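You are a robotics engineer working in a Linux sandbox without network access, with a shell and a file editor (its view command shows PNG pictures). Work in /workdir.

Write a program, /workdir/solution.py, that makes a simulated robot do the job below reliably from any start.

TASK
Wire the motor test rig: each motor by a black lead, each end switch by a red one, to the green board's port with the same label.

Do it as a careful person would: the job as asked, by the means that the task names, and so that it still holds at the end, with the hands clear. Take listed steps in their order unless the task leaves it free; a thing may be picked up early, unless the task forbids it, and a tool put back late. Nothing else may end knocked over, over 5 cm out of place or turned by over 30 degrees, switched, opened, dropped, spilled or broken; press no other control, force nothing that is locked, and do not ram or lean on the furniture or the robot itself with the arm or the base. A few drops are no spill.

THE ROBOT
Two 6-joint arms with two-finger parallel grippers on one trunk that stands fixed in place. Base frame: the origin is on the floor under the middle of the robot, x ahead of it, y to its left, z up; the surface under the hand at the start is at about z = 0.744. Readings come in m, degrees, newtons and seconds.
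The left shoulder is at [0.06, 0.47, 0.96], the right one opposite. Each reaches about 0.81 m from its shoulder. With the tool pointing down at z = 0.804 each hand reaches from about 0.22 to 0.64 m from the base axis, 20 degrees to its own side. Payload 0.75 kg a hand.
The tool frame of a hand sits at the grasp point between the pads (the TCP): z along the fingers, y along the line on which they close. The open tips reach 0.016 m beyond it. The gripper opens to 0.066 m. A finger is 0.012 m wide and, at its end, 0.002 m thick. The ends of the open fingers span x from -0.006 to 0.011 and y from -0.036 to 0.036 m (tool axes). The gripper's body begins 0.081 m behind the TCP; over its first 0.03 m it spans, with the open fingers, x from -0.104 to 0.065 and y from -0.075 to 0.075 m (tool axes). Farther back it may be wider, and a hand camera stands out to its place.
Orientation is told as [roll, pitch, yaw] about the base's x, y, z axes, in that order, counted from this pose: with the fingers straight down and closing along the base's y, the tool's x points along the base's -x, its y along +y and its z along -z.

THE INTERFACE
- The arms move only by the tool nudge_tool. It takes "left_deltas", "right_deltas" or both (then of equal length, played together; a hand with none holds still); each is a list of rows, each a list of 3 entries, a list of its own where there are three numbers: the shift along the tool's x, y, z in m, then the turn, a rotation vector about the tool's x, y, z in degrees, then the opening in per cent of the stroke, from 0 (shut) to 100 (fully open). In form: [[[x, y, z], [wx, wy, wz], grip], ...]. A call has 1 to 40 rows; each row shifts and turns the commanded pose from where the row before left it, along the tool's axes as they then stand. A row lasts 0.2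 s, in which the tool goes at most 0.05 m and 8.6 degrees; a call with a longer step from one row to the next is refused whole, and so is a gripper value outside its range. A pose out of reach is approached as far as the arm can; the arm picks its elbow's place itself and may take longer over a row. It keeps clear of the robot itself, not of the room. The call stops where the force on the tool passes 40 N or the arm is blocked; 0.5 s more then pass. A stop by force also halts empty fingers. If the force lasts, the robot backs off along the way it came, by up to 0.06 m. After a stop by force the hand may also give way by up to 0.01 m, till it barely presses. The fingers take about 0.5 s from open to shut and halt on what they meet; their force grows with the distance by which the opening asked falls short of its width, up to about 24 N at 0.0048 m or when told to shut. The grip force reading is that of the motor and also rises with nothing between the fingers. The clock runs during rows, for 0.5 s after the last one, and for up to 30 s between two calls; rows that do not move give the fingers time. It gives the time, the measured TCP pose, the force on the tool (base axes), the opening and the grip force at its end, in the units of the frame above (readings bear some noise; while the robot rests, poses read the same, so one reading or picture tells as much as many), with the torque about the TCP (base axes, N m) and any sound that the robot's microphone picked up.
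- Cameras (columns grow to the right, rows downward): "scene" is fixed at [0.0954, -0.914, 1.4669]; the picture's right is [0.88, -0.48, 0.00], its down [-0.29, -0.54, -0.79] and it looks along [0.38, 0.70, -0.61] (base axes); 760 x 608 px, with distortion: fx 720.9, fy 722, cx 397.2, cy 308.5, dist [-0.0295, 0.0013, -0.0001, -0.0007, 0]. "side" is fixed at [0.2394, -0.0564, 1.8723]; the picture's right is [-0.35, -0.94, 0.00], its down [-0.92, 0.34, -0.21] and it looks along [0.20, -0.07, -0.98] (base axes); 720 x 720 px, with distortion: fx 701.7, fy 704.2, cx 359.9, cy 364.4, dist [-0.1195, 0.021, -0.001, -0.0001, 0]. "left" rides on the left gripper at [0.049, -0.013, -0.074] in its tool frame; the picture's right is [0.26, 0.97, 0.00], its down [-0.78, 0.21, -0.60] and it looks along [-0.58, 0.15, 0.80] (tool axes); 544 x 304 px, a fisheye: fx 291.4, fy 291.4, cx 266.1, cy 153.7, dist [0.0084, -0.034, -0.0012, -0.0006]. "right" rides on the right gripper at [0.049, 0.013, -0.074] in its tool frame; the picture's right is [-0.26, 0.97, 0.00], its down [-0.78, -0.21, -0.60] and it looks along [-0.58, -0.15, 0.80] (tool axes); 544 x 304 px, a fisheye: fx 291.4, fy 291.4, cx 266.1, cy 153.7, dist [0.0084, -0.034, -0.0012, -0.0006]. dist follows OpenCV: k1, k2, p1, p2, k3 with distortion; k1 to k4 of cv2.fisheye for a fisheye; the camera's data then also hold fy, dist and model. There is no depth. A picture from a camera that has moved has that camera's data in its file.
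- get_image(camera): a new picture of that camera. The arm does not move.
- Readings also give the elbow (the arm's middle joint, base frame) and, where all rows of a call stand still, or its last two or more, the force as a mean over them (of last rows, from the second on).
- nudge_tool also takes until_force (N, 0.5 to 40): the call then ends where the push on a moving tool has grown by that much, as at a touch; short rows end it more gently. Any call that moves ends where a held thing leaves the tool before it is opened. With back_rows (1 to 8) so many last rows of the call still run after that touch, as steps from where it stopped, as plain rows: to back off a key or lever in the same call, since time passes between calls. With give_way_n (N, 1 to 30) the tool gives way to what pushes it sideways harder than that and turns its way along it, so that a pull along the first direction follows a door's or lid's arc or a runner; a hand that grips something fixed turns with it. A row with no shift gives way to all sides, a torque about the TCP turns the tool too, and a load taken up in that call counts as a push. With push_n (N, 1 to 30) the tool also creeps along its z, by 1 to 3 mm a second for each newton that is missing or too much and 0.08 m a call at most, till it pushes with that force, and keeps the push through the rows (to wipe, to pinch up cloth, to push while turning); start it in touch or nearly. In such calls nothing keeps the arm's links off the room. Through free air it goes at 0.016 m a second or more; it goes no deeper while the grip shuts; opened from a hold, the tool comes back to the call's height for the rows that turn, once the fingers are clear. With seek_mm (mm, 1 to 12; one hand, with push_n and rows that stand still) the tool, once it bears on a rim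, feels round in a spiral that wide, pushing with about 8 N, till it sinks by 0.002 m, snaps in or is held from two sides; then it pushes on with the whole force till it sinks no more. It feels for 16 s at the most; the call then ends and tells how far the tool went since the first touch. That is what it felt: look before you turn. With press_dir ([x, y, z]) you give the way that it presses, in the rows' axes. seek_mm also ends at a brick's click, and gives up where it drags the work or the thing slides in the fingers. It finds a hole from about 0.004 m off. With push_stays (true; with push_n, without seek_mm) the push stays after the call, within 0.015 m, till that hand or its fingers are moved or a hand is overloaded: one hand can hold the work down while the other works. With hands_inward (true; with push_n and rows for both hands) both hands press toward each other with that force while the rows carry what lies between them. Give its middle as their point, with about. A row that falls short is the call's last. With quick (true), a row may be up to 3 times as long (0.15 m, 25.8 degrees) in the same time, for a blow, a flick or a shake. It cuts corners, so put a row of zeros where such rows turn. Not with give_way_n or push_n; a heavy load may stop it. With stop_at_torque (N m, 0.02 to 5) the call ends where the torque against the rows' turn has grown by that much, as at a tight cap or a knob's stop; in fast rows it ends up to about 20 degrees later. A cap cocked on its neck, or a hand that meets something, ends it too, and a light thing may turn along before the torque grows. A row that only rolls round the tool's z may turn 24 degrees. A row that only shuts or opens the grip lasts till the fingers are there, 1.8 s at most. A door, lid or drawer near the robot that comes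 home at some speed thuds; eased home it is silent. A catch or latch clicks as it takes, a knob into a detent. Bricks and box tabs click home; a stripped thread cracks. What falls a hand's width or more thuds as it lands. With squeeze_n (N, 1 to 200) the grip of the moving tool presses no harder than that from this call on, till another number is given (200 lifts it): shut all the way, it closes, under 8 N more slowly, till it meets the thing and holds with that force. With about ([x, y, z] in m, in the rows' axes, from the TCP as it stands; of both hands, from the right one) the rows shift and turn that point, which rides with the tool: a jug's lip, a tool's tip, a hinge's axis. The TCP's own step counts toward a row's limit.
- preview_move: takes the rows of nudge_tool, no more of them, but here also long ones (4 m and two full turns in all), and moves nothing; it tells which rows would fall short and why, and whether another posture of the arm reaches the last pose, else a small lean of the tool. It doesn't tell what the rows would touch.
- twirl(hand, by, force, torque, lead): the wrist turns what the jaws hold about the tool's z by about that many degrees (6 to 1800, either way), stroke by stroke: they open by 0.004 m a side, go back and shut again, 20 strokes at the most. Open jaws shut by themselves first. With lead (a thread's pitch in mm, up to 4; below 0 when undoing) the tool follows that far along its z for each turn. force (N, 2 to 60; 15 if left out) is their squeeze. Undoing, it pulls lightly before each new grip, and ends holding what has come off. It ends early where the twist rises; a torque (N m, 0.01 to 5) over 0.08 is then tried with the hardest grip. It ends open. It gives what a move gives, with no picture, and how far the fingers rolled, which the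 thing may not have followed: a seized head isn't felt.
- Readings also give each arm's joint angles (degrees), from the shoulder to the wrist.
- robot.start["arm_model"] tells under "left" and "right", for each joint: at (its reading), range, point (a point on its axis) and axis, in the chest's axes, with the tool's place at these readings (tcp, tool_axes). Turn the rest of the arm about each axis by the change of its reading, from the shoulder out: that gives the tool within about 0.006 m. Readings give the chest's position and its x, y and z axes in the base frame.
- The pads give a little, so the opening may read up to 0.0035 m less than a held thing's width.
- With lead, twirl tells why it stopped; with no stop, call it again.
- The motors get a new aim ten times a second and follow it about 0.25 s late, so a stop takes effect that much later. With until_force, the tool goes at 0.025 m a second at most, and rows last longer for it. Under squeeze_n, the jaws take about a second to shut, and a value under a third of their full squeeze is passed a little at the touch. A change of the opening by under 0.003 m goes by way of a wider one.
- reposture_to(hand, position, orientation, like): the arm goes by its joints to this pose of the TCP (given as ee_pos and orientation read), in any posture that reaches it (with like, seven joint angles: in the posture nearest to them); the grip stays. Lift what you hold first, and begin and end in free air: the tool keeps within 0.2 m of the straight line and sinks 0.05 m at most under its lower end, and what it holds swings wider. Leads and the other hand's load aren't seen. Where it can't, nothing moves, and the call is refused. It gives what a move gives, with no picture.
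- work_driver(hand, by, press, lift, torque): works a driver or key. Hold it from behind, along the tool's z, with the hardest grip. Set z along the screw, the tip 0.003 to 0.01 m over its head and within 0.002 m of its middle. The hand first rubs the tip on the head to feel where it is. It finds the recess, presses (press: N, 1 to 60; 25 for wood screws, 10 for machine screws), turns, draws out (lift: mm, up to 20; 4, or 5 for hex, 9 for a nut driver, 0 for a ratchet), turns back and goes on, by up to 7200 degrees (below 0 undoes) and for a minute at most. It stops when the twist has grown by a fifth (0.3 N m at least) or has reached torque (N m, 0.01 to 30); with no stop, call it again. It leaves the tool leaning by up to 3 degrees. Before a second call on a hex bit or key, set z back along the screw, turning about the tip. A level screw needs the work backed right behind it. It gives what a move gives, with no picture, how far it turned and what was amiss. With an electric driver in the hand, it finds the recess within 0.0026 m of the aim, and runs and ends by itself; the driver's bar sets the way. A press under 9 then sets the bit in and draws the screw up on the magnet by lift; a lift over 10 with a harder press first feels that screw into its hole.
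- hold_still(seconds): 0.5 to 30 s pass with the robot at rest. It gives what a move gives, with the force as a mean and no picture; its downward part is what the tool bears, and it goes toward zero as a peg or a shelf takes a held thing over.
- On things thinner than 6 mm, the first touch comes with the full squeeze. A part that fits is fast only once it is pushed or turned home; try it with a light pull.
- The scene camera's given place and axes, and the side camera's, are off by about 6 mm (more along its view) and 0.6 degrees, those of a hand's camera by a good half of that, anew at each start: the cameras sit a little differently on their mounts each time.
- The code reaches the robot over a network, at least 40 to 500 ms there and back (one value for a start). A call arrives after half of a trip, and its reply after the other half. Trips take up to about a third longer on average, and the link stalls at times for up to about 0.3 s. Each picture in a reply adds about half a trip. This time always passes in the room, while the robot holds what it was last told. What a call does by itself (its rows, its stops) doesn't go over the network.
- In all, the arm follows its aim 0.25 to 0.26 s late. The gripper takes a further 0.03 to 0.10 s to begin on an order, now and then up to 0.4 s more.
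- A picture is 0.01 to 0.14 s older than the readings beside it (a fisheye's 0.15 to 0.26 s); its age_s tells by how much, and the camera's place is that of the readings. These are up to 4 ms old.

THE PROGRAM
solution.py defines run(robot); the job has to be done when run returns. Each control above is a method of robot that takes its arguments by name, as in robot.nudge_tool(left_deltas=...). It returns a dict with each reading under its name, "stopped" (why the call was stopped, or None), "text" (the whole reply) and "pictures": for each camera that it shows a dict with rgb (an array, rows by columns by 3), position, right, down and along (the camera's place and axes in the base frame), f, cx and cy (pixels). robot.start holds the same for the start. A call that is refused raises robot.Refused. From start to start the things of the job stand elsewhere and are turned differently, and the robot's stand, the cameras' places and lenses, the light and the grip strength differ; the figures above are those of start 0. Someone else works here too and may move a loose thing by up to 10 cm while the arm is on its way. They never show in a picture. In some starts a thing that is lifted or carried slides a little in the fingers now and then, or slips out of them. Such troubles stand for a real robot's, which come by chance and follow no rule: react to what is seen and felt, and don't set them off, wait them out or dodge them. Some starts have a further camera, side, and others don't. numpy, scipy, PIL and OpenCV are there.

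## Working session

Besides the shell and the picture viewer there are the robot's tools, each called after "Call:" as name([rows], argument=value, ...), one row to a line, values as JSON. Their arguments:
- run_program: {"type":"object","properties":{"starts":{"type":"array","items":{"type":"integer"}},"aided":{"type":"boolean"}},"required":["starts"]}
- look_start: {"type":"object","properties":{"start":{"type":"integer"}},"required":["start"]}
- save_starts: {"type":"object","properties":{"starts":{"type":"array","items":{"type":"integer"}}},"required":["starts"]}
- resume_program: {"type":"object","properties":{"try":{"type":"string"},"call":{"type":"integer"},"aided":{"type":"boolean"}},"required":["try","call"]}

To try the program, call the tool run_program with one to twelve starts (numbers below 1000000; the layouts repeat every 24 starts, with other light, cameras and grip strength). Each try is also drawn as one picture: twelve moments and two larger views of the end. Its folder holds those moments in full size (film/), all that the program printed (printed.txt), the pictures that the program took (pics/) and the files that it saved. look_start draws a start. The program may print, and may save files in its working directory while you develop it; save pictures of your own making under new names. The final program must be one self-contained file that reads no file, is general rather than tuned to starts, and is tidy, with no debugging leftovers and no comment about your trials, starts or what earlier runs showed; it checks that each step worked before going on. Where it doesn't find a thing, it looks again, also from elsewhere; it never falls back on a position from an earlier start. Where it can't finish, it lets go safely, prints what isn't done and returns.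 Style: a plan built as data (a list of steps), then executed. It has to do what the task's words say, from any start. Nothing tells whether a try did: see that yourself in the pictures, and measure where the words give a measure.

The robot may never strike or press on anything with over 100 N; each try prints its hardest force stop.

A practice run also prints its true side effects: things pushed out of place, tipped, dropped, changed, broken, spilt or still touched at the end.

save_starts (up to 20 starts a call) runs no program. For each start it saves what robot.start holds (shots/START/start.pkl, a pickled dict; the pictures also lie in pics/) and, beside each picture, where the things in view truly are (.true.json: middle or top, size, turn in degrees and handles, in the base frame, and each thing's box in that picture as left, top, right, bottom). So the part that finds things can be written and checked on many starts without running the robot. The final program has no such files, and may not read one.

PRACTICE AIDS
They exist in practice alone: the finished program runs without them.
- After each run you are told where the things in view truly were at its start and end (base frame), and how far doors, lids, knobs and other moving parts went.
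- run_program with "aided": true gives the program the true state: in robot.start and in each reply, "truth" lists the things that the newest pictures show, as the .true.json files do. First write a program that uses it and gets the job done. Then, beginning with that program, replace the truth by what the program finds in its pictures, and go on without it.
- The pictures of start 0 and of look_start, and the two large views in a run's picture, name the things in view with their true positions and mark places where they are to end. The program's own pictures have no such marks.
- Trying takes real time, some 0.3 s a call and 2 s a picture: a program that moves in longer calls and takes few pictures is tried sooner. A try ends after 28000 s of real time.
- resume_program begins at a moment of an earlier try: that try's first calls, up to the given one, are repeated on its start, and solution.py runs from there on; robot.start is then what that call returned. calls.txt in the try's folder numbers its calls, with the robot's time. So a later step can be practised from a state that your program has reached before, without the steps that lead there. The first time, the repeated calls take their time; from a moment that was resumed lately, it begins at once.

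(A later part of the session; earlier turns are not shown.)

View /workdir/v/m.png

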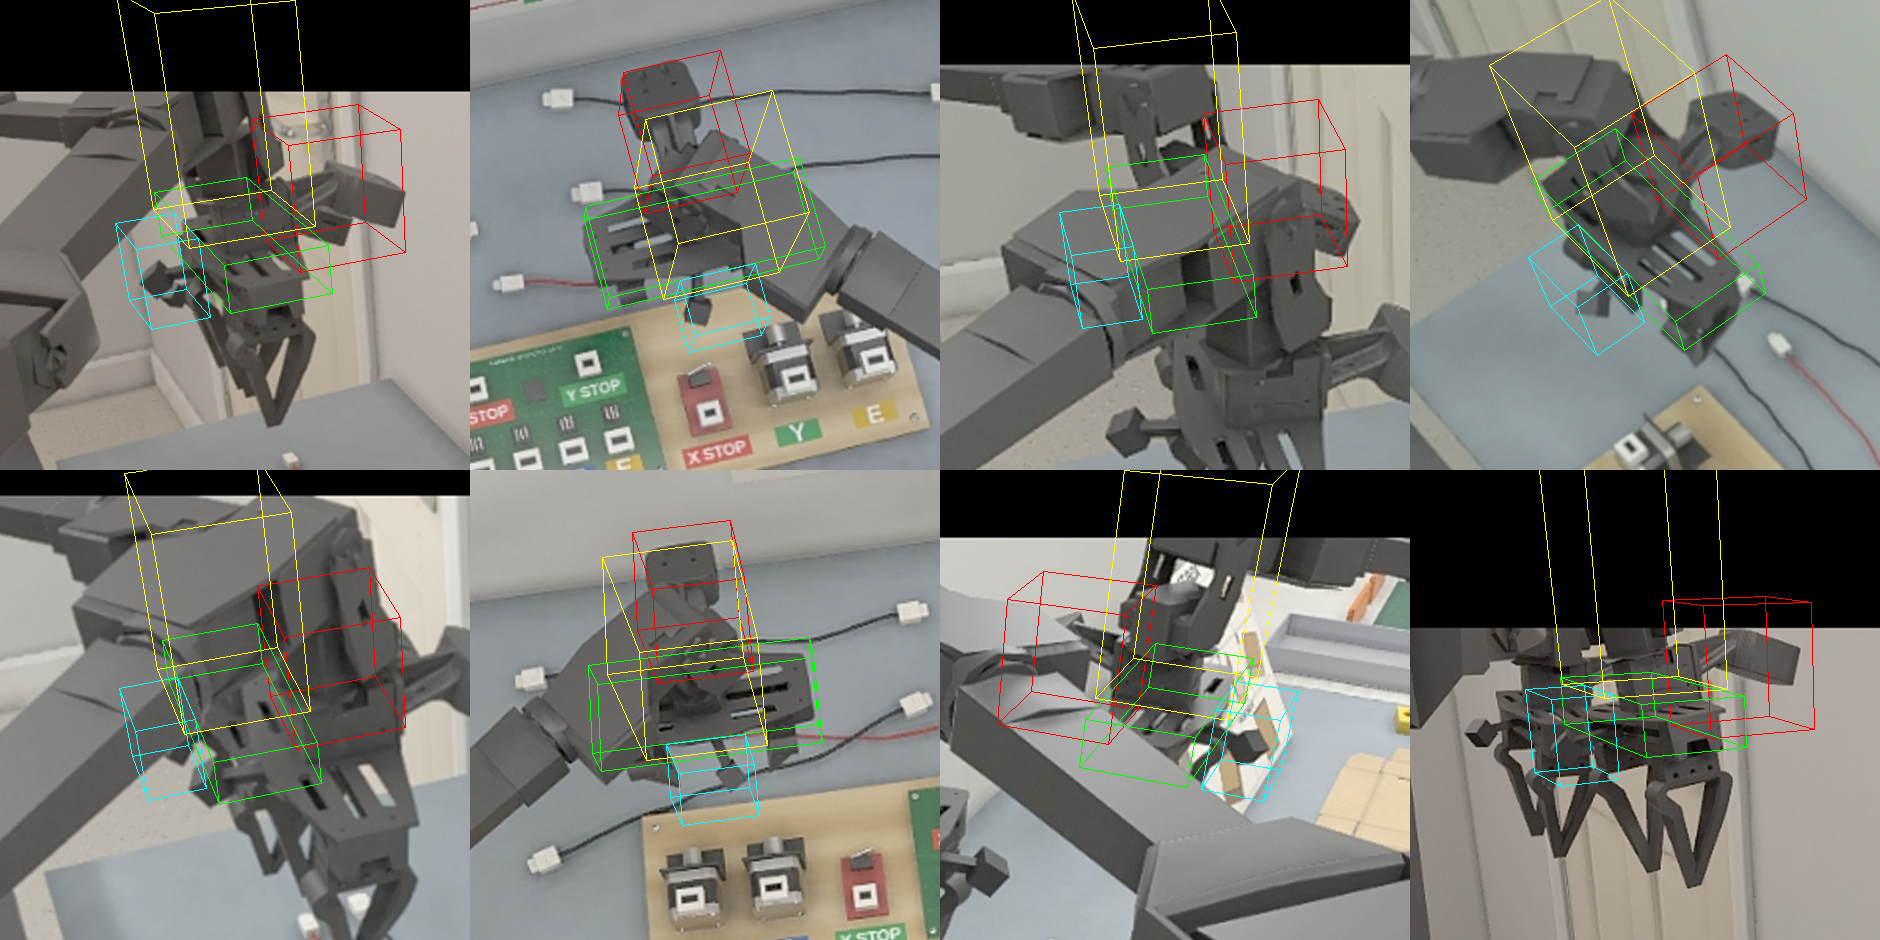

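```bash
cd /workdir && ls && cat build.sh && cat parts/p1_base.py && cat parts/p2_models.py
```

```text
__pycache__
build.sh
core.py
dbg.py
lib.py
old
parts
pics
runs
shots
solution.py
st1.pkl
start0
t1.py
v
cd /workdir; for f in parts/p*.py; do cat $f; echo; echo; done > core.py
import math

import cv2
import numpy as np
from scipy.spatial.transform import Rotation

UP = np.array([0.0, 0.0, 1.0])
TABLE_Z = 0.74

def unit(v):
    v = np.asarray(v, float)
    return v / (np.linalg.norm(v, axis=-1, keepdims=True) + 1e-12)

def turn(vector):
    return Rotation.from_rotvec(vector).as_matrix()

def about(axis, degrees):
    c, s = math.cos(math.radians(degrees)), math.sin(math.radians(degrees))
    R, i, j = np.eye(3), (axis + 1) % 3, (axis + 2) % 3
    R[i, i], R[i, j], R[j, i], R[j, j] = c, -s, s, c
    return R

def rotvec(R):
    return Rotation.from_matrix(R).as_rotvec()

def angle(a, b):
    return float(np.degrees(np.arccos(np.clip(unit(a) @ unit(b), -1, 1))))

class Pose:
    """A rigid frame: rotation R and origin p."""
    def __init__(self, R=np.eye(3), p=(0, 0, 0)):
        self.R, self.p = np.array(R, float), np.array(p, float)
    def __matmul__(self, other):
        return Pose(self.R @ other.R, self(other.p))
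    def __call__(self, points):
        return np.asarray(points) @ self.R.T + self.p
    @property
    def inv(self):
        return Pose(self.R.T, -self.p @ self.R)
    def shifted(self, shift):
        return Pose(self.R, self.p + shift)
    def turned(self, R, centre):
        return Pose(R @ self.R, R @ (self.p - centre) + centre)

DOWN = np.diag([-1.0, 1.0, -1.0])
def tool(yaw=0.0, lean=0.0):
    """Tool axes; lean > 0 lowers the hand camera's side."""
    return about(2, yaw) @ about(1, -lean) @ DOWN

# ---------------------------------------------------------------- pictures
class View:
    def __init__(self, picture):
        self.rgb = picture["rgb"]
        self.img = cv2.GaussianBlur(self.rgb.astype(np.float32), (0, 0), 0.7)
        u, _, v = np.linalg.svd(np.column_stack([picture["right"], picture["down"], picture["along"]]))
        self.pose = Pose(u @ v, picture["position"])
        self.f = np.array([picture["f"], picture.get("fy", picture["f"])])
        self.c = np.array([picture["cx"], picture["cy"]])
        self.k = np.r_[picture.get("dist", []), np.zeros(5)]
        self.fisheye = picture.get("model") == "fisheye"
        self.size = np.array(self.rgb.shape[1::-1])
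        self.blocked = np.zeros(self.rgb.shape[:2], np.float32)

    def project(self, points):
        q, k = (np.asarray(points) - self.pose.p) @ self.pose.R, self.k
        r = np.hypot(q[..., 0], q[..., 1]) + 1e-12
        t = np.arctan2(r, q[..., 2])
        if self.fisheye:
            s = np.minimum(t, 1.15) ** 2
            xy = q[..., :2] * (t * (1 + s * (k[0] + s * (k[1] + s * (k[2] + s * k[3])))) / r)[..., None]
        else:
            xy = q[..., :2] * (np.tan(np.minimum(t, 1.0)) / r)[..., None]
            a, b = xy[..., 0], xy[..., 1]
            s = a * a + b * b
            xy = xy * (1 + s * (k[0] + s * (k[1] + s * k[4])))[..., None] + np.stack(
                [2 * k[2] * a * b + k[3] * (s + 2 * a * a), k[2] * (s + 2 * b * b) + 2 * k[3] * a * b], -1)
        return xy * self.f + self.c

    def rays(self, uv):
        xy, k = (np.asarray(uv, float) - self.c) / self.f, self.k
        seen = np.linalg.norm(xy, axis=-1) + 1e-12
        t = seen
        for _ in range(10):
            s = t * t
            t = seen / (1 + s * (k[0] + s * (k[1] + (s * (k[2] + s * k[3]) if self.fisheye else 0))))
        t = t if self.fisheye else np.arctan(t)
        return np.concatenate([xy * (np.sin(t) / seen)[..., None], np.cos(t)[..., None]], -1) @ self.pose.R.T

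    def on_plane(self, uv, z):
        d = self.rays(uv)
        return self.pose.p + d * ((z - self.pose.p[2]) / np.minimum(d[..., 2], -1e-3))[..., None]

    def sample(self, uv, image=None):
        image = self.img if image is None else image
        m = np.asarray(uv, np.float32)
        out = cv2.remap(image, m.reshape(m.shape[0], -1, 2), None, cv2.INTER_LINEAR, borderMode=cv2.BORDER_REPLICATE)
        return out.reshape(m.shape[:-1] + image.shape[2:])

    def shows(self, uv, margin=3):
        inside = np.all((uv > margin) & (uv < self.size - 1 - margin), -1)
        if self.fisheye:
            inside &= np.linalg.norm((uv - self.c) / self.f, axis=-1) < 1.02
        return inside & (self.sample(uv, self.blocked) < 0.01)


def across(view, points, tangents, outward):
    """The pixels of edge points and their outward normals in the picture."""
    u = view.project(points)
    t = view.project(points + 1e-4 * tangents) - u
    n = unit(np.stack([-t[:, 1], t[:, 0]], 1))
    return u, n * np.where(np.sum(n * (view.project(points + 1e-4 * outward) - u), 1) < 0, -1, 1)[:, None]


def find_edges(view, points, tangents, outward, colours, reach):
    """Seeks each model edge across its direction; gives pixel, normal, offset, shown and found."""
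    u, n = across(view, points, tangents, outward)
    s = np.arange(-reach - 1.5, reach + 1.51, 0.5)
    profile = view.sample(u[:, None] + s[None, :, None] * n[:, None])
    step, s = profile[:, :-2] - profile[:, 2:], s[1:-1]
    g = np.where(colours.any(1)[:, None], np.einsum("nsc,nc->ns", step, colours), np.linalg.norm(step, axis=2))
    peak = (g[:, 1:-1] >= g[:, :-2]) & (g[:, 1:-1] > g[:, 2:]) & (g[:, 1:-1] > 4)
    score = np.where(peak, np.maximum(g[:, 1:-1], 0) ** 0.4 * np.exp(-0.5 * (s[1:-1] / reach) ** 2), 0)
    i, j = np.arange(len(u)), score.argmax(1) + 1
    a, b, c = g[i, j - 1], g[i, j], g[i, j + 1]
    offset = s[j] + 0.25 * (a - c) / np.minimum(a - 2 * b + c, -1e-6)
    shown = view.shows(u)
    found = shown & peak.any(1)
    return u, n, np.where(found, offset, 0), shown, found


def spread(metres, degrees, axes=np.eye(3)):
    """The covariance of a pose: shifts along and turns about the given axes."""
    both = np.kron(np.eye(2), axes)
    return both @ np.diag(np.r_[np.ones(3) * metres, np.ones(3) * np.radians(degrees)] ** 2) @ both.T


class Fit:
    """A model's pose fitted to the edges of a picture, with a prior about the first guess."""
    def __init__(self, view, model, pose, covariance, reaches, centre=None, moved=np.zeros(6)):
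        centre, prior = pose.p if centre is None else centre, np.linalg.inv(covariance)
        pose, centre = pose.turned(turn(moved[3:]), centre).shifted(moved[:3]), centre + moved[:3]
        for reach in reaches:
            E = model(pose.inv(view.pose.p))
            P = pose(E[:, :3])
            u, n, offset, shown, found = find_edges(view, P, E[:, 3:6] @ pose.R.T, E[:, 6:9] @ pose.R.T, E[:, 9:12], reach)
            G = np.stack([np.sum((view.project(P + 1e-5 * e) - u) * n, 1) / 1e-5 for e in np.eye(3)], 1)
            J = np.hstack([G, np.cross(P - centre, G)])
            step = np.zeros(6)
            for scale in reach * np.array([1, 0.7, 0.5, 0.4, 0.4]):
                w = found / (1 + ((offset - J @ step) / scale) ** 2) ** 2 / max(reach / 2, 1) ** 2
                H = J.T @ (J * w[:, None]) + prior
                step = np.linalg.solve(H, J.T @ (w * offset) - prior @ moved)
            pose = pose.turned(turn(step[3:]), centre).shifted(step[:3])
            centre, moved = centre + step[:3], moved + step
        self.pose, self.moved, self.u, self.shown, self.edges = pose, moved, u, shown, E
        self.good = found & (np.abs(offset - J @ step) < 0.8)
        self.count = int(self.good.sum())
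        self.share = self.count / max(shown.sum(), 1)
        self.covariance = np.linalg.inv(H)
        self.doubt = np.sqrt(np.diag(self.covariance))
        self.strain = float(moved @ prior @ moved)


def edge_scores(view, model, pose, shifts):
    """How well the model's edges show in the picture, for each shift of its pose (0 to 1)."""
    E = model(pose.inv(view.pose.p))
    P = pose(E[:, :3])
    _, n = across(view, P, E[:, 3:6] @ pose.R.T, E[:, 6:9] @ pose.R.T)
    u = view.project(P + shifts[:, None])
    step = view.sample(u - 1.2 * n) - view.sample(u + 1.2 * n)
    g = np.where(E[:, 9:12].any(1), np.einsum("snc,nc->sn", step, E[:, 9:12]), np.linalg.norm(step, axis=2))
    return np.where(view.shows(u), np.maximum(g, 0) / (np.abs(g) + 18), 0.3).mean(1)


def edge(a, b, outward, colour, count, inset=0.05):
    a, b = np.asarray(a, float), np.asarray(b, float)
    s = inset + (1 - 2 * inset) * (np.arange(count) + 0.5) / count
    return np.hstack([a + s[:, None] * (b - a), np.tile(np.r_[unit(b - a), outward, colour], (count, 1))])

# ---------------------------------------------------------------- the rig
COLOURS = dict(wood=(190, 150, 90), board=(35, 90, 45), white=(215, 210, 195), red=(180, 50, 40), green=(60, 145, 65),
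               blue=(55, 90, 155), yellow=(200, 150, 40), table=(115, 125, 130), dark=(40, 40, 40), grey=(120, 120, 115))
PLANK_Z, BOARD_Z = 0.009, 0.0168
BOARD_PORTS = [(-0.030, y, 0.0276) for y in (0.06, 0.02, -0.02, -0.06)] + [(0.0411, y, 0.0276) for y in (0.05, -0.05)]
PART_PORTS = [(-0.0191, y, 0.0618) for y in (0.285, 0.215, -0.215, -0.285)] + [(-0.025, y, 0.0258) for y in (0.142, -0.142)]
PORTS = np.array(BOARD_PORTS + PART_PORTS)
WIDE = np.array([1, 1, 1, 1, 0, 0] * 2, bool)
LABELS = np.array([(-0.053, y, BOARD_Z, 0.018, 0.030) for _, y, _ in BOARD_PORTS[:4]]
                  + [(0.0192, y, BOARD_Z, 0.018, 0.056) for _, y, _ in BOARD_PORTS[4:]]
                  + [(-0.057, y, PLANK_Z, 0.018, 0.04 if abs(y) > 0.2 else 0.06) for _, y, _ in PART_PORTS])
LABEL_COLOURS = "red green blue yellow red green red blue green yellow green red".split()
# Boxes standing on the table: middle x, middle y, top z, size x, size y.
SOLIDS = np.array([(0, 0, PLANK_Z, 0.159, 0.659), (0, 0, BOARD_Z, 0.135, 0.19)]
                  + [(*p, 0.019, 0.022 if wide else 0.019) for p, wide in zip(PORTS, WIDE)]
                  + [(-0.007, y, 0.025, 0.015, 0.015) for _, y, _ in BOARD_PORTS[:4]]
                  + [box for _, y, _ in PART_PORTS[:4] for box in ((-0.009, y, 0.051, 0.044, 0.043), (0.014, y, 0.056, 0.004, 0.05), (0.027, y, 0.038, 0.024, 0.015))]
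                  + [(0.009, y, 0.019, 0.02, 0.022) for _, y, _ in PART_PORTS[4:]])

def outline(x, y, z, a, b, inside, outside, counts):
    colour = unit(np.subtract(COLOURS[inside], COLOURS[outside]))
    corners = [np.array([x + i * a / 2, y + j * b / 2, z]) for i, j in ((1, 1), (-1, 1), (-1, -1), (1, -1))]
    return np.vstack([edge(corners[i], corners[(i + 1) % 4], out, colour, counts[i % 2])
                      for i, out in enumerate(((0, 1, 0), (-1, 0, 0), (0, -1, 0), (1, 0, 0)))])

def rig_edges():
    parts = [outline(0, 0, PLANK_Z, 0.1588, 0.6586, "wood", "table", (16, 70)), outline(0, 0, BOARD_Z, 0.135, 0.1898, "board", "wood", (16, 24))]
    for i, (port, wide) in enumerate(zip(PORTS, WIDE)):
        parts.append(outline(*port, 0.019, 0.022 if wide else 0.019, "white", "grey", (5, 6)))
        parts.append(outline(*port, 0.0065, 0.0137 if wide else 0.0096, "dark", "white", (2, 4)))
        parts.append(outline(*LABELS[i], LABEL_COLOURS[i], "board" if i < 6 else "wood", (4, 8)))
    parts += [outline(-0.013, y, 0.011, 0.055, 0.038, "red", "wood", (10, 5)) for _, y, _ in PART_PORTS[4:]]
    return np.vstack(parts)

RIG_EDGES = rig_edges()

def unhidden(points, eye, solids=SOLIDS):
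    half = np.column_stack([solids[:, 3:] / 2 - 5e-4, solids[:, 2] - 5e-4])
    middle = np.column_stack([solids[:, :2], np.zeros(len(solids))])
    d = (eye - points)[:, None] + 1e-12
    a, b = (middle - half - points[:, None]) / d, (middle + half - points[:, None]) / d
    return ~(np.maximum(a, b).min(-1) > np.maximum(np.minimum(a, b).max(-1), 0)).any(1)

def rig_model(eye):
    return RIG_EDGES[unhidden(RIG_EDGES[:, :3], eye)]

# ---------------------------------------------------------------- plugs
THICK, BODY, NOSE = 0.011, 0.0197, 0.0073
LEAD_RADIUS, ROUND = 0.0018, 0.001
WARM, DARKER = unit([1.0, 0.6, 0.25]), -unit([0.2, 1.0, 1.0])

class PlugShape:
    """Origin at the shoulder, x through the thickness, y across the width, z along the nose."""
    def __init__(self, width, nose_width):
        self.width = width
        half = np.array([THICK, width, BODY]) / 2
        signs = np.array([(a, b, c) for a in (-1, 1) for b in (-1, 1) for c in (-1, 1)])
        self.half, self.middle = half, np.array([0, 0, -BODY / 2])
        self.body = signs * (half - ROUND) + self.middle
        self.nose = np.vstack([np.column_stack([signs[::2, :2] * (np.array([0.005, nose_width]) / 2 - inset), np.full(4, z)])
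                               for inset, z in ((0, 0), (0, NOSE - 0.0015), (0.001, NOSE))])

    def __call__(self, eye):
        ahead = unit(-eye)
        side = unit(np.cross(ahead, [0.3, 0.5, 0.8]))
        basis = np.column_stack([side, np.cross(ahead, side)]) * np.linalg.norm(eye)
        flat = lambda P: (P - eye) @ basis / ((P - eye) @ ahead)[..., None]
        body, nose = [V[cv2.convexHull((1000 * flat(V)).astype(np.float32), returnPoints=False)[:, 0]] for V in (self.body, self.nose)]

        def beyond(part, E):
            rim = flat(part)
            normal = unit((np.roll(rim, -1, 0) - rim)[:, ::-1] * [1, -1])
            normal *= np.sign(np.sum(normal * (rim - rim.mean(0)), 1))[:, None]
            return E[np.sum((flat(E[:, :3])[:, None] - rim) * normal, 2).max(1) > 0.0004 + ROUND]

        out = []
        for own, other in ((body, nose), (nose, body)):
            lengths = np.linalg.norm(flat(own) - flat(np.roll(own, -1, 0)), axis=1)
            for a, b, length in zip(own, np.roll(own, -1, 0), lengths):
                if length > 0.0013:
                    outward = unit(np.cross(b - a, a - eye))
                    outward *= np.sign(outward @ (a - own.mean(0)))
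                    colour, rim = WARM * (max(a[2], b[2]) > -BODY / 2), outward * ROUND * (own is body)
                    E = edge(a + rim, b + rim, outward, colour, int(length / 0.0012), 0.0)
                    out.append(beyond(other, E) if own is nose or eye[2] > 0 else E)
        facing = np.sign(eye - self.middle) * (np.abs(eye - self.middle) - self.half > 0.14 * np.linalg.norm(eye))
        for i, j, k in ((0, 1, 2), (0, 2, 1), (1, 2, 0)):
            if facing[i] and facing[j]:
                along = np.eye(3)[k] * self.half[k]
                corner = self.middle + (self.half - 0.3 * ROUND) * facing * (1 - np.eye(3)[k])
                out.append(edge(corner - along, corner + along, np.eye(3)[i], np.zeros(3), int(self.half[k] / 0.0007), 0.08))
        root, near = np.array([0, 0, -BODY]), unit(eye * [1, 1, 0])
        for s in (1, -1):
            side = s * np.cross(near, UP)
            E = edge(root + side * LEAD_RADIUS, root + side * LEAD_RADIUS - 0.005 * UP, side, DARKER, 5)
            out.append(E if eye[2] < -BODY else beyond(body, E))
        if eye[2] < -BODY:
            out.append(edge(*(root + LEAD_RADIUS * (0.95 * near + s * 0.5 * side) for s in (1, -1)), near, DARKER, 8))
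        return np.vstack(out)

SHAPES = {True: PlugShape(0.017, 0.012), False: PlugShape(0.013, 0.0082)}

def lying(heading):
    """Axes of a plug that lies flat with its nose along the heading (radians)."""
    nose = np.array([np.cos(heading), np.sin(heading), 0])
    return np.column_stack([UP, np.cross(nose, UP), nose])


def plug_in_hand(view, wide, guess, shift, swings):
    """Seeks the held plug round a guess (tool frame), slid by up to shift and swung by the given angles."""
    steps = np.arange(-shift, shift + 1e-4, 0.0006)
    shifts = np.array([(x, 0, z) for x in steps for z in steps]) @ view.tool.R.T
    found = []
    for swing in swings:
        pose = view.tool @ guess.turned(about(1, swing), PINCH)
        scores = edge_scores(view, SHAPES[wide], pose, shifts)
        found.append((scores.max(), pose.shifted(shifts[scores.argmax()])))
    fits = [Fit(view, SHAPES[wide], pose, spread([0.001, 0.0004, 0.001], [1.5, 4, 1.5], view.tool.R), (3, 2, 2), view.tool(PINCH))
            for _, pose in sorted(found, key=lambda f: -f[0])[:3]]
    for fit in fits:
        fit.score = edge_scores(view, SHAPES[wide], fit.pose, np.zeros((1, 3)))[0]
    return max(fits, key=lambda fit: fit.score)
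```

```bash
cd /workdir && cat parts/p3_arm.py && cat parts/p4_find.py && cat dbg.py lib.py
```

```text
# ---------------------------------------------------------------- arms
SIDES = ("left", "right")
SHOULDERS = {"left": np.array([0.06, 0.47, 0.96]), "right": np.array([0.06, -0.47, 0.96])}
UPPER, FORE, HAND = 0.3059, 0.3, 0.2
FLANGE = np.array([[0, 0, 1.0], [0, 1, 0], [-1, 0, 0]])
PINCH = np.array([0.004, 0.0, 0.016])
STROKE = 0.066

def joints_of(side, pose):
    w = pose.p - HAND * pose.R[:, 2] - SHOULDERS[side]
    d, azimuth = np.linalg.norm(w), np.degrees(np.arctan2(w[1], w[0]))
    rise = np.degrees(np.arcsin(w[2] / d))
    upper = rise + np.degrees(np.arccos(np.clip((UPPER ** 2 + d * d - FORE ** 2) / (2 * UPPER * d), -1, 1)))
    fore = rise - np.degrees(np.arccos(np.clip((FORE ** 2 + d * d - UPPER ** 2) / (2 * FORE * d), -1, 1)))
    M = (about(2, azimuth) @ about(1, -fore)).T @ pose.R @ FLANGE.T
    wrist = np.degrees([np.arctan2(M[1, 0], -M[2, 0]), np.arccos(np.clip(M[0, 0], -1, 1)), np.arctan2(M[0, 1], M[0, 2])])
    return np.r_[azimuth, -upper, upper - fore, wrist]

def pose_of(side, q):
    A = about(2, q[0]) @ about(1, q[1])
    B = A @ about(1, q[2])
    R = B @ about(0, q[3]) @ about(1, q[4]) @ about(0, q[5]) @ FLANGE
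    return Pose(R, SHOULDERS[side] + UPPER * A[:, 0] + FORE * B[:, 0] + HAND * R[:, 2])

def finger_edges(opening):
    y, dark = opening / 2, -unit([1, 1, 1])
    one = np.vstack([edge((-0.0006, y, 0.016), (-0.0188, y + 0.005, -0.034), (0, -1, 0), dark, 25, 0.02),
                     edge((-0.0006, y, 0.016), (0.0089, y, 0.016), (0, -1, 0), dark, 8),
                     edge((0.0089, y + 0.0033, 0.016), (0.0169, y + 0.0204, -0.024), (0.7, 0.7, 0), dark, 25, 0.02)])
    return np.vstack([one, one * ([1, -1, 1] * 3 + [1, 1, 1])])

FINGER_PARTS = [np.array(part) / 1000 for part in (
    [(-0.6, 0, 16), (8.9, 0, 16), (8.9, 3.3, 16), (-0.6, 3.3, 16), (-24, 6.5, -48), (22, 6.5, -48), (22, 30, -48), (-24, 30, -48)],
    [(x, y, z) for x, z in ((22, -40), (29, -46), (30, -56), (10, -62)) for y in (5, 33)],
    [(x, y, z) for x in (-30, 20) for y in (7, 45) for z in (-55, -62)])]


class Calibration:
    """A Kalman filter over the rig's place and the errors of both arms, fed by pictures of the rig.

    Each arm has six joint offsets, a tilt and a shift of its base, and a turn of its hand."""
    ARM = np.r_[0.7, 0.8, 0.8, 2.2, 2.2, 2.5, 0.7, 0.7, 0.002, 0.002, 0.002, 0.3, 0.3, 0.3]
    SLOTS = {"left": slice(3, 17), "right": slice(17, 31)}

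    def __init__(self, x, y, yaw):
        self.scale = np.r_[0.012, 0.012, 1.0, self.ARM, self.ARM]
        self.x, self.P = np.r_[x, y, yaw, np.zeros(28)], np.diag(self.scale ** 2)

    def rig(self, x=None):
        x = self.x if x is None else x
        return Pose(about(2, x[2]), (x[0], x[1], TABLE_Z))

    def errors(self, side, x):
        e = x[self.SLOTS[side]]
        base = Pose().turned(about(0, e[6]) @ about(1, e[7]), SHOULDERS[side]).shifted(e[8:11])
        return base, e[:6], Pose().turned(turn(np.radians(e[11:])), PINCH)

    def true(self, side, read, x=None):
        base, offsets, hand = self.errors(side, self.x if x is None else x)
        return base @ pose_of(side, joints_of(side, read) + offsets) @ hand

    def joints(self, side, true):
        base, offsets, hand = self.errors(side, self.x)
        return joints_of(side, base.inv @ true @ hand.inv) - offsets

    def observe(self, side, read, view, learn=True):
        """Fits the rig in a hand's picture; gives the fit, or None where the rig isn't made out."""
        rig, centre, J = self.rig(), view.tool(PINCH), np.zeros((6, len(self.x)))
        for i in np.r_[0:3, self.SLOTS[side]]:
            x = self.x + 0.01 * self.scale[i] * np.eye(len(self.x))[i]
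            change = view.tool @ self.true(side, read, x).inv @ self.rig(x) @ rig.inv
            J[:, i] = np.r_[change(centre) - centre, rotvec(change.R)] / (0.01 * self.scale[i])
        S = J @ self.P @ J.T + spread(0.0008, 0.25)
        unsure = np.sqrt(np.trace(S[:3, :3])) > 0.005
        guesses = [np.zeros(6)] + (list(np.random.default_rng(0).normal(size=(12, 6)) @ np.linalg.cholesky(S).T) if unsure else [])
        best = None
        for guess in guesses:
            fit = Fit(view, rig_model, rig, S, (20, 14, 10, 8, 5, 3, 2, 2) if unsure else (8, 6, 4, 3, 2, 2), centre, guess)
            best = fit if best is None or fit.count > best.count else best
            if best.share > 0.85:
                break
        if best.share < 0.55 or best.count < (150 if unsure else 25) or best.strain > 60:
            return None
        if learn:
            gain = self.P @ J.T @ np.linalg.inv(S)
            self.x, self.P = self.x + gain @ best.moved, self.P - gain @ (S - best.covariance) @ gain.T
        return best


class Arm:
    """One arm with its camera. Poses are true ones; only aim and read are in the motors' terms."""
    SLACK = np.array([[0.25, -0.35, -0.1, 0.05, 0.15, 0.15], [-0.2, -1.1, -0.7, -0.3, -0.15, -0.15]])

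    def __init__(self, robot, side, calibration):
        self.robot, self.side, self.calibration = robot, side, calibration
        self.note(robot.start)
        self.aim, self.adrift, self.grip, self.slack = self.read, True, 100.0, self.SLACK.copy()
        s = 1 if side == "right" else -1
        u, _, v = np.linalg.svd(np.array([[-0.2553 * s, -0.777, -0.5755], [0.9669, -0.205 * s, -0.152 * s], [0, -0.595, 0.8036]]))
        self.told_mount = self.mount = Pose(u @ v, (0.049, 0.013 * s, -0.074))

    def note(self, reply):
        self.reply = reply
        R = Rotation.from_euler("xyz", reply[self.side + "_orientation"], degrees=True).as_matrix() @ DOWN
        self.read = Pose(R, reply[self.side + "_ee_pos"])
        self.opening, self.force = reply[self.side + "_opening"], np.array(reply[self.side + "_wrist_force"])

    @property
    def pose(self):
        return self.calibration.true(self.side, self.read)

    @property
    def goal(self):
        return self.calibration.true(self.side, self.aim)

    def look(self, learn=True):
        """A picture, placed by the rig where that shows."""
        view = View(self.robot.get_image(camera=self.side)["pictures"][self.side])
        self.read = view.pose @ self.told_mount.inv
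        view.pose, view.fingers = self.mount, np.zeros(view.blocked.shape, np.uint8)
        for s in (1, -1):
            for part in FINGER_PARTS:
                P = (part + [0, self.opening / 2, 0]) * [1, s, 1]
                P = np.vstack([(P[:, None] * k + P * (1 - k)).reshape(-1, 3) for k in (0.25, 0.5)])
                cv2.fillConvexPoly(view.fingers, cv2.convexHull(np.round(view.project(P)).astype(np.int32)), 1)
        view.blocked = cv2.dilate(view.fingers, np.ones((5, 5))).astype(np.float32)
        view.tool = self.pose
        view.pose = view.tool @ self.mount
        view.rig = self.calibration.observe(self.side, self.read, view, learn)
        if view.rig:
            view.tool = self.calibration.rig() @ view.rig.pose.inv @ view.tool
            view.pose = view.tool @ self.mount
        return view

    def find_mount(self, picture):
        """Finds the camera's place on the hand from the open fingers."""
        view, edges = View(picture), finger_edges(self.opening)
        view.pose = self.told_mount
        fit = Fit(view, lambda eye: edges, Pose(), spread(0.003, 0.25), (20, 20, 14, 10, 8, 5, 3, 2, 2), view.pose.p)
        if fit.share > 0.75:
            self.mount = fit.pose.inv @ view.pose
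        return fit

    def send(self, rows, **options):
        for i in range(0, len(rows), 40):
            self.note(self.robot.nudge_tool(**{self.side + "_deltas": rows[i:i + 40]}, **options))
            if self.reply["stopped"]:
                self.aim, self.adrift = self.read, True
                return False
        if "push_n" in options:
            self.aim, self.adrift = self.read, True
        return True

    def anchor(self):
        """After a push or a stop the motors' aim is unknown: sets it anew, in free air."""
        if self.adrift:
            aim = pose_of(self.side, joints_of(self.side, self.read) + self.SLACK.mean(0))
            self.note(self.robot.reposture_to(
                hand=self.side, position=aim.p.tolist(), like=self.reply[self.side + "_joint angles"],
                orientation=Rotation.from_matrix(aim.R @ DOWN).as_euler("xyz", degrees=True).tolist()))
            self.aim, self.adrift = aim, False

    def between(self, a, b, count):
        """Poses from a to b along a straight line, the wrist rolling within its range."""
        shares = np.arange(1, count + 1) / count
        poses = [Pose(a.R @ turn(s * rotvec(a.R.T @ b.R)), a.p + s * (b.p - a.p)) for s in shares]
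        first, last = joints_of(self.side, a)[5], joints_of(self.side, b)[5]
        if abs(last - first) > 60:
            swing = unit(np.cross(a.R[:, 2], b.R[:, 2])) * np.radians(angle(a.R[:, 2], b.R[:, 2]))
            for i, s in enumerate(shares):
                pose = Pose(turn(s * swing) @ a.R, poses[i].p)
                poses[i] = Pose(pose.R @ about(2, first + s * (last - first) - joints_of(self.side, pose)[5]), pose.p)
        return poses

    def rows(self, aims, step, sweep):
        rows = []
        for aim in aims:
            count = max(1, int(np.ceil(np.linalg.norm(aim.p - self.aim.p) / step)))
            while True:
                poses = [self.aim] + self.between(self.aim, aim, count)
                steps = [a.inv @ b for a, b in zip(poses, poses[1:])]
                widest = max(np.degrees(np.linalg.norm(rotvec(s.R))) for s in steps)
                if widest <= sweep or count > 120:
                    break
                count = max(count + 1, int(count * widest / sweep))
            rows += [[s.p.tolist(), np.degrees(rotvec(s.R)).tolist(), self.grip] for s in steps]
            self.aim = aim
        return rows

    def drive(self, aims, step=0.04, sweep=8.0, rest=0, gap=None, **options):
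        if gap is not None:
            self.grip = float(np.clip(100 * gap / STROKE, 0, 100))
        return self.send(self.rows(aims, step, sweep) + [[[0, 0, 0], [0, 0, 0], self.grip]] * rest, **options)

    def go(self, *goals, **options):
        lead = self.SLACK.mean(0)
        return self.drive([pose_of(self.side, self.calibration.joints(self.side, goal) + lead) for goal in goals], **options)

    def shift(self, *shifts, **options):
        """Moves the aim by these steps in the base's axes."""
        return self.drive([self.aim.shifted(s) for s in np.cumsum(shifts, 0)], **options)

    def settle(self, goal, within=0.0015, tries=4, point=PINCH):
        """Brings the hand to the goal, aiming each joint past it by its friction."""
        want = self.calibration.joints(self.side, goal)
        for _ in range(tries):
            now = joints_of(self.side, self.read)
            way = np.where(np.abs(want - now) > 0.09, np.sign(want - now), 0)
            aim = np.where(way == 0, now + self.slack.mean(0), want + np.where(way > 0, *self.slack))
            if not self.drive([pose_of(self.side, aim)], step=0.012, sweep=4, rest=1):
                return False
            reached = joints_of(self.side, self.read)
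            stuck = (reached - now) * way < 0.05
            for row, sign in enumerate((1, -1)):
                self.slack[row] += (way == sign) * np.where(stuck, 0.25 * sign, 0.7 * (aim - reached - self.slack[row]))
            self.slack = np.clip(self.slack, self.SLACK - [[0.5], [1.2]], self.SLACK + [[1.0], [0.5]])
            if np.all(np.abs(self.pose(point) - goal(point)) < within):
                break
        return True
# ---------------------------------------------------------------- finding things
def plane_grid(x0, x1, y0, y1, z, step):
    x, y = np.meshgrid(np.arange(x0, x1, step), np.arange(y0, y1, step), indexing="ij")
    return np.stack([x, y, np.full_like(x, z)], -1)


def locate_rig(views):
    """Seeks a wooden plank with a green middle on the table; gives x, y, yaw and a score."""
    step, half = 0.004, np.array([0.2, 0.4])
    grid = plane_grid(-0.05, 0.9, -1.1, 1.1, TABLE_Z + 0.012, step)
    maps, weight = np.zeros(grid.shape[:2] + (2,), np.float32), np.ones(grid.shape[:2], np.float32)
    for view in views:
        u = view.project(grid)
        r, g, b = np.moveaxis(view.sample(u), -1, 0)
        total = r + g + b + 10
        wood = np.clip(((r - b) / total - 0.13) / 0.05, -1, 1)
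        green = np.clip(((g - np.maximum(r, b)) / total - 0.05) / 0.04, -1, 1)
        seen = view.shows(u) & ((total > 170) | (green > 0.5))
        maps += np.stack([wood, green], -1) * seen[..., None]
        weight += seen
    maps /= weight[..., None]
    best = (0, 0, 0, -1)
    for yaw in np.arange(-30, 30.1, 1.5):
        x, y, _ = np.moveaxis(np.abs(plane_grid(-half[0], half[0], -half[1], half[1], 0, step) @ about(2, yaw)), -1, 0)
        within = lambda a, b: ((x < a) & (y < b)).astype(np.float32)
        board, plank = within(0.067, 0.095), within(0.08, 0.33)
        template = np.stack([2 * plank - within(0.11, 0.36) - 2 * board, 2 * board - within(0.09, 0.125)], -1)
        scores = cv2.matchTemplate(maps, template, cv2.TM_CCORR) / np.abs(template).sum()
        i, j = np.unravel_index(scores.argmax(), scores.shape)
        if scores[i, j] > best[3]:
            best = (*(grid[i, j, :2] + half), yaw, scores[i, j])
    return best
import numpy as np, cv2, pickle, time, os
from core import *
np.set_printoptions(precision=1,suppress=True,linewidth=200)
N=[0]
def draw(view,fits,name=None,s=2):
    im=cv2.resize(view.rgb,None,fx=s,fy=s,interpolation=cv2.INTER_CUBIC)
    for f in fits:
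        for u,g,sh in zip(f.u,f.good,f.shown):
            if sh: cv2.circle(im,tuple(int(v) for v in np.round((u+.5)*s-.5)),1,(0,255,255) if g else (255,0,255),-1)
    if name:
        N[0]+=1; cv2.imwrite(f'd{N[0]:03d}_{name}.jpg',im[...,::-1])
    return im
class Spy:
    def __init__(s,robot,quiet=False): s.robot=robot; s.start=robot.start; s.Refused=robot.Refused; s.n=0; s.truth=None; s.quiet=quiet
    def __getattr__(s,name):
        def f(**k):
            t=time.time(); r=getattr(s.robot,name)(**k); s.n+=1; s.truth=r.get('truth') or s.truth
            if name=='nudge_tool' and not s.quiet:
                h='left' if 'left_deltas' in k else 'right'
                ex={a:b for a,b in r.items() if not a.startswith(('left','right','chest')) and a not in('stopped','text','t','truth','pictures')}
                print(f' #{s.n}',h[0],len(k[h+'_deltas']),{a:b for a,b in k.items() if 'deltas' not in a} or '',r[h+'_ee_pos'],r[h+'_orientation'],'F',r[h+'_wrist_force'],'op',r[h+'_opening'],r[h+'_grip_force'],'t',r['t'],r['stopped'] or '',ex or '')
            return r
        return f
    def plugs(s,near=None,rad=0.06):
        for t in s.truth or []:
            if 'plug' in t['name'] and (near is None or np.linalg.norm(np.array(t['centre'])-near)<rad): print('   TRUE',t['name'],t['centre'],t['yaw'],t['tilt'])
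def desc(P):
    n=P.R[:,2]; return f'shoulder {P.p*1000} beta {np.degrees(np.arctan2(n[0],n[2])):.1f} skew {np.degrees(np.arcsin(n[1])):.1f} roll {np.degrees(np.arcsin(P.R[1,0])):.1f}'
def truth_plug(r,near):
    c=[t for t in r.truth or [] if 'plug' in t['name']]
    return min(c,key=lambda t:np.linalg.norm(np.array(t['centre'])-near))
import pickle, json, numpy as np, cv2
def load(s): return pickle.load(open(f'/workdir/shots/{s}/start.pkl','rb'))
def save(n,rgb): cv2.imwrite(f'/workdir/v/{n}.png',rgb[...,::-1])
import glob,os
def mosaic(files,name,cols=2,scale=1.8,label=True):
    ims=[]
    for f in files:
        im=cv2.imread(f) if isinstance(f,str) else f[...,::-1].copy()
        im=cv2.resize(im,None,fx=scale,fy=scale,interpolation=cv2.INTER_CUBIC if scale>1 else cv2.INTER_AREA)
        if label and isinstance(f,str): cv2.putText(im,os.path.basename(f)[:-4],(4,16),0,0.55,(0,255,255),1)
        ims.append(im)
    H=max(i.shape[0] for i in ims);W=max(i.shape[1] for i in ims)
    ims=[np.pad(i,((0,H-i.shape[0]),(0,W-i.shape[1]),(0,0))) for i in ims]
    while len(ims)%cols: ims.append(np.zeros_like(ims[0]))
    cv2.imwrite(f'/workdir/v/{name}.png',np.vstack([np.hstack(ims[i:i+cols]) for i in range(0,len(ims),cols)]))
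from scipy.spatial.transform import Rotation as Rot
R0=np.diag([-1.,1,-1])
def ori(rpy): return Rot.from_euler('xyz',rpy,degrees=True).as_matrix()@R0
def loadpic(f):
    d=json.load(open(f[:-4]+'.json')); d['rgb']=cv2.imread(f)[...,::-1].copy(); return d
def camR(c): return np.array([c['right'],c['down'],c['along']],float).T
def proj(c,P):
    q=(np.asarray(P,float)-np.array(c['position']))@camR(c); k=c['dist']
    if c['model']=='fisheye':
        r=np.hypot(q[...,0],q[...,1])+1e-12; t=np.arctan2(r,q[...,2]); td=t*(1+k[0]*t**2+k[1]*t**4+k[2]*t**6+k[3]*t**8)
        x,y=q[...,0]/r*td,q[...,1]/r*td
    else:
        a,b=q[...,0]/q[...,2],q[...,1]/q[...,2]; r2=a*a+b*b; s=1+k[0]*r2+k[1]*r2**2+k[4]*r2**3
        x=a*s+2*k[2]*a*b+k[3]*(r2+2*a*a); y=b*s+k[2]*(r2+2*b*b)+2*k[3]*a*b
    return np.stack([c['f']*x+c['cx'],c['fy']*y+c['cy']],-1)
def warp(c,P):
    uv=proj(c,P).astype(np.float32); return cv2.remap(c['rgb'],uv[...,0],uv[...,1],cv2.INTER_CUBIC)
```

```bash
cd /workdir && cat solution.py && ls runs runs/014_start0 runs/014_start0/pics v old | head -150; cat t1.py | head -60
```

```text
import sys; sys.path.insert(0,'/workdir')
from dbg import *
def run(robot):
    r=Spy(robot); cal,mount,aim,held=pickle.load(open('/workdir/st1.pkl','rb')); a=Arm(r,'right',cal); a.mount=mount; a.grip=0; a.anchor()
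    log=[]; held=Pose(about(1,12),[0.003,-0.0008,0.0315])
    port=Pose(DOWN,PORTS[2])
    def see(tag):
        nonlocal held
        v=a.look(learn=False); v.blocked*=0; f=plug_in_hand(v,True,held,0.003,(-4,0,4)); held=v.tool.inv@f.pose
        P=(cal.rig()@port).inv@f.pose
        print(tag,v.rig and (v.rig.count,v.rig.moved[:3]*1000),desc(held),'tip in port',P([0,0,NOSE])*1000); r.plugs(a.read.p,0.05); log.append((tag,v,truth_plug(r,a.read.p))); draw(v,[f,v.rig] if v.rig else [f],tag)
    at=lambda h:cal.rig()@port@Pose(p=[0,0,-NOSE-h])@held.inv
    a.go(at(0.05),at(0.02),rest=1); see('over')
    a.settle(at(0.006)); see('near')
    down=lambda:(a.aim.R.T@-UP).tolist()
    a.go(rest=5,push_n=14,seek_mm=4,press_dir=down()); print({k:v for k,v in a.reply.items() if not k.startswith(('left','right','chest','truth','text'))}, a.reply['text'][-600:]); see('seek')
    a.shift([0,0,0.012],step=0.004,rest=2); see('pull')
    a.shift([0,0,-0.008],step=0.004,rest=1)
    a.go(gap=0.026,rest=3); see('open')
    a.shift([-0.008,0,0.04],[0,0,0.08],rest=1); a.look()
    a.anchor(); a.go(Pose(tool(),[0.3,-0.35,1.05]),gap=0.066); a.look()
    r.get_image(camera='scene'); r.get_image(camera='side')
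    pickle.dump(log,open('log.pkl','wb'))
old:
ba.pkl
ba.py
ba2.py
ba3.py
cal.pkl
core0.py
dev.py
t1.py
t2.py
t3.py
vis0.py

runs:
003_start0
004_start0
005_start0
006_start0
007_start0
008_start0
009_start0
010_start1
011_start0
012_start0
013_start0
014_start0

runs/014_start0:
calls.txt
d001_over.jpg
d002_near.jpg
d003_seek.jpg
d004_pull.jpg
d005_open.jpg
film.png
log.pkl
printed.txt
solution.py

v:
a.png
b.png
m.png
from dbg import *
from lib import *
B=[(-0.104,-0.03,0.033,-0.16,-0.081),(-0.035,0.03,0.075,-0.111,-0.081),(0.03,0.068,0.026,-0.111,-0.06),(-0.04,0.04,0.04,-0.24,-0.111)]
ims=[]
for s,cam,side in ((0,'scene','right'),(14,'side','right'),(1,'scene','left'),(13,'scene','left'),(21,'scene','left'),(2,'side','left'),(11,'scene','right'),(9,'scene','right')):
    class R: start=load(s)
    a=Arm(R,side,None); v=View(R.start['pictures'][cam]); im=(255*(v.rgb/255.)**0.6).astype(np.uint8)
    c=v.project(a.read([0,0,-0.1])); w=0.16*v.f[0]/np.linalg.norm(a.read([0,0,-0.1])-v.pose.p); k=235/w
    im=cv2.warpAffine(im,np.array([[k,0,235-k*c[0]],[0,k,235-k*c[1]]]),(470,470),flags=cv2.INTER_CUBIC)
    for (x0,x1,y,z0,z1),col in zip(B,((255,0,0),(0,255,0),(0,255,255),(255,255,0))):
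        C=np.array([(x,yy,z) for x in(x0,x1) for yy in(-y,y) for z in(z0,z1)]); u=((v.project(a.read(C))-c)*k+235).astype(int)
        for i in range(8):
            for b in (1,2,4):
                if not i&b: cv2.line(im,tuple(map(int,u[i])),tuple(map(int,u[i|b])),col,1)
    ims.append(im)
mosaic(ims,'m',cols=4,scale=1.0)ls: cannot access 'runs/014_start0/pics': No such file or directory
```

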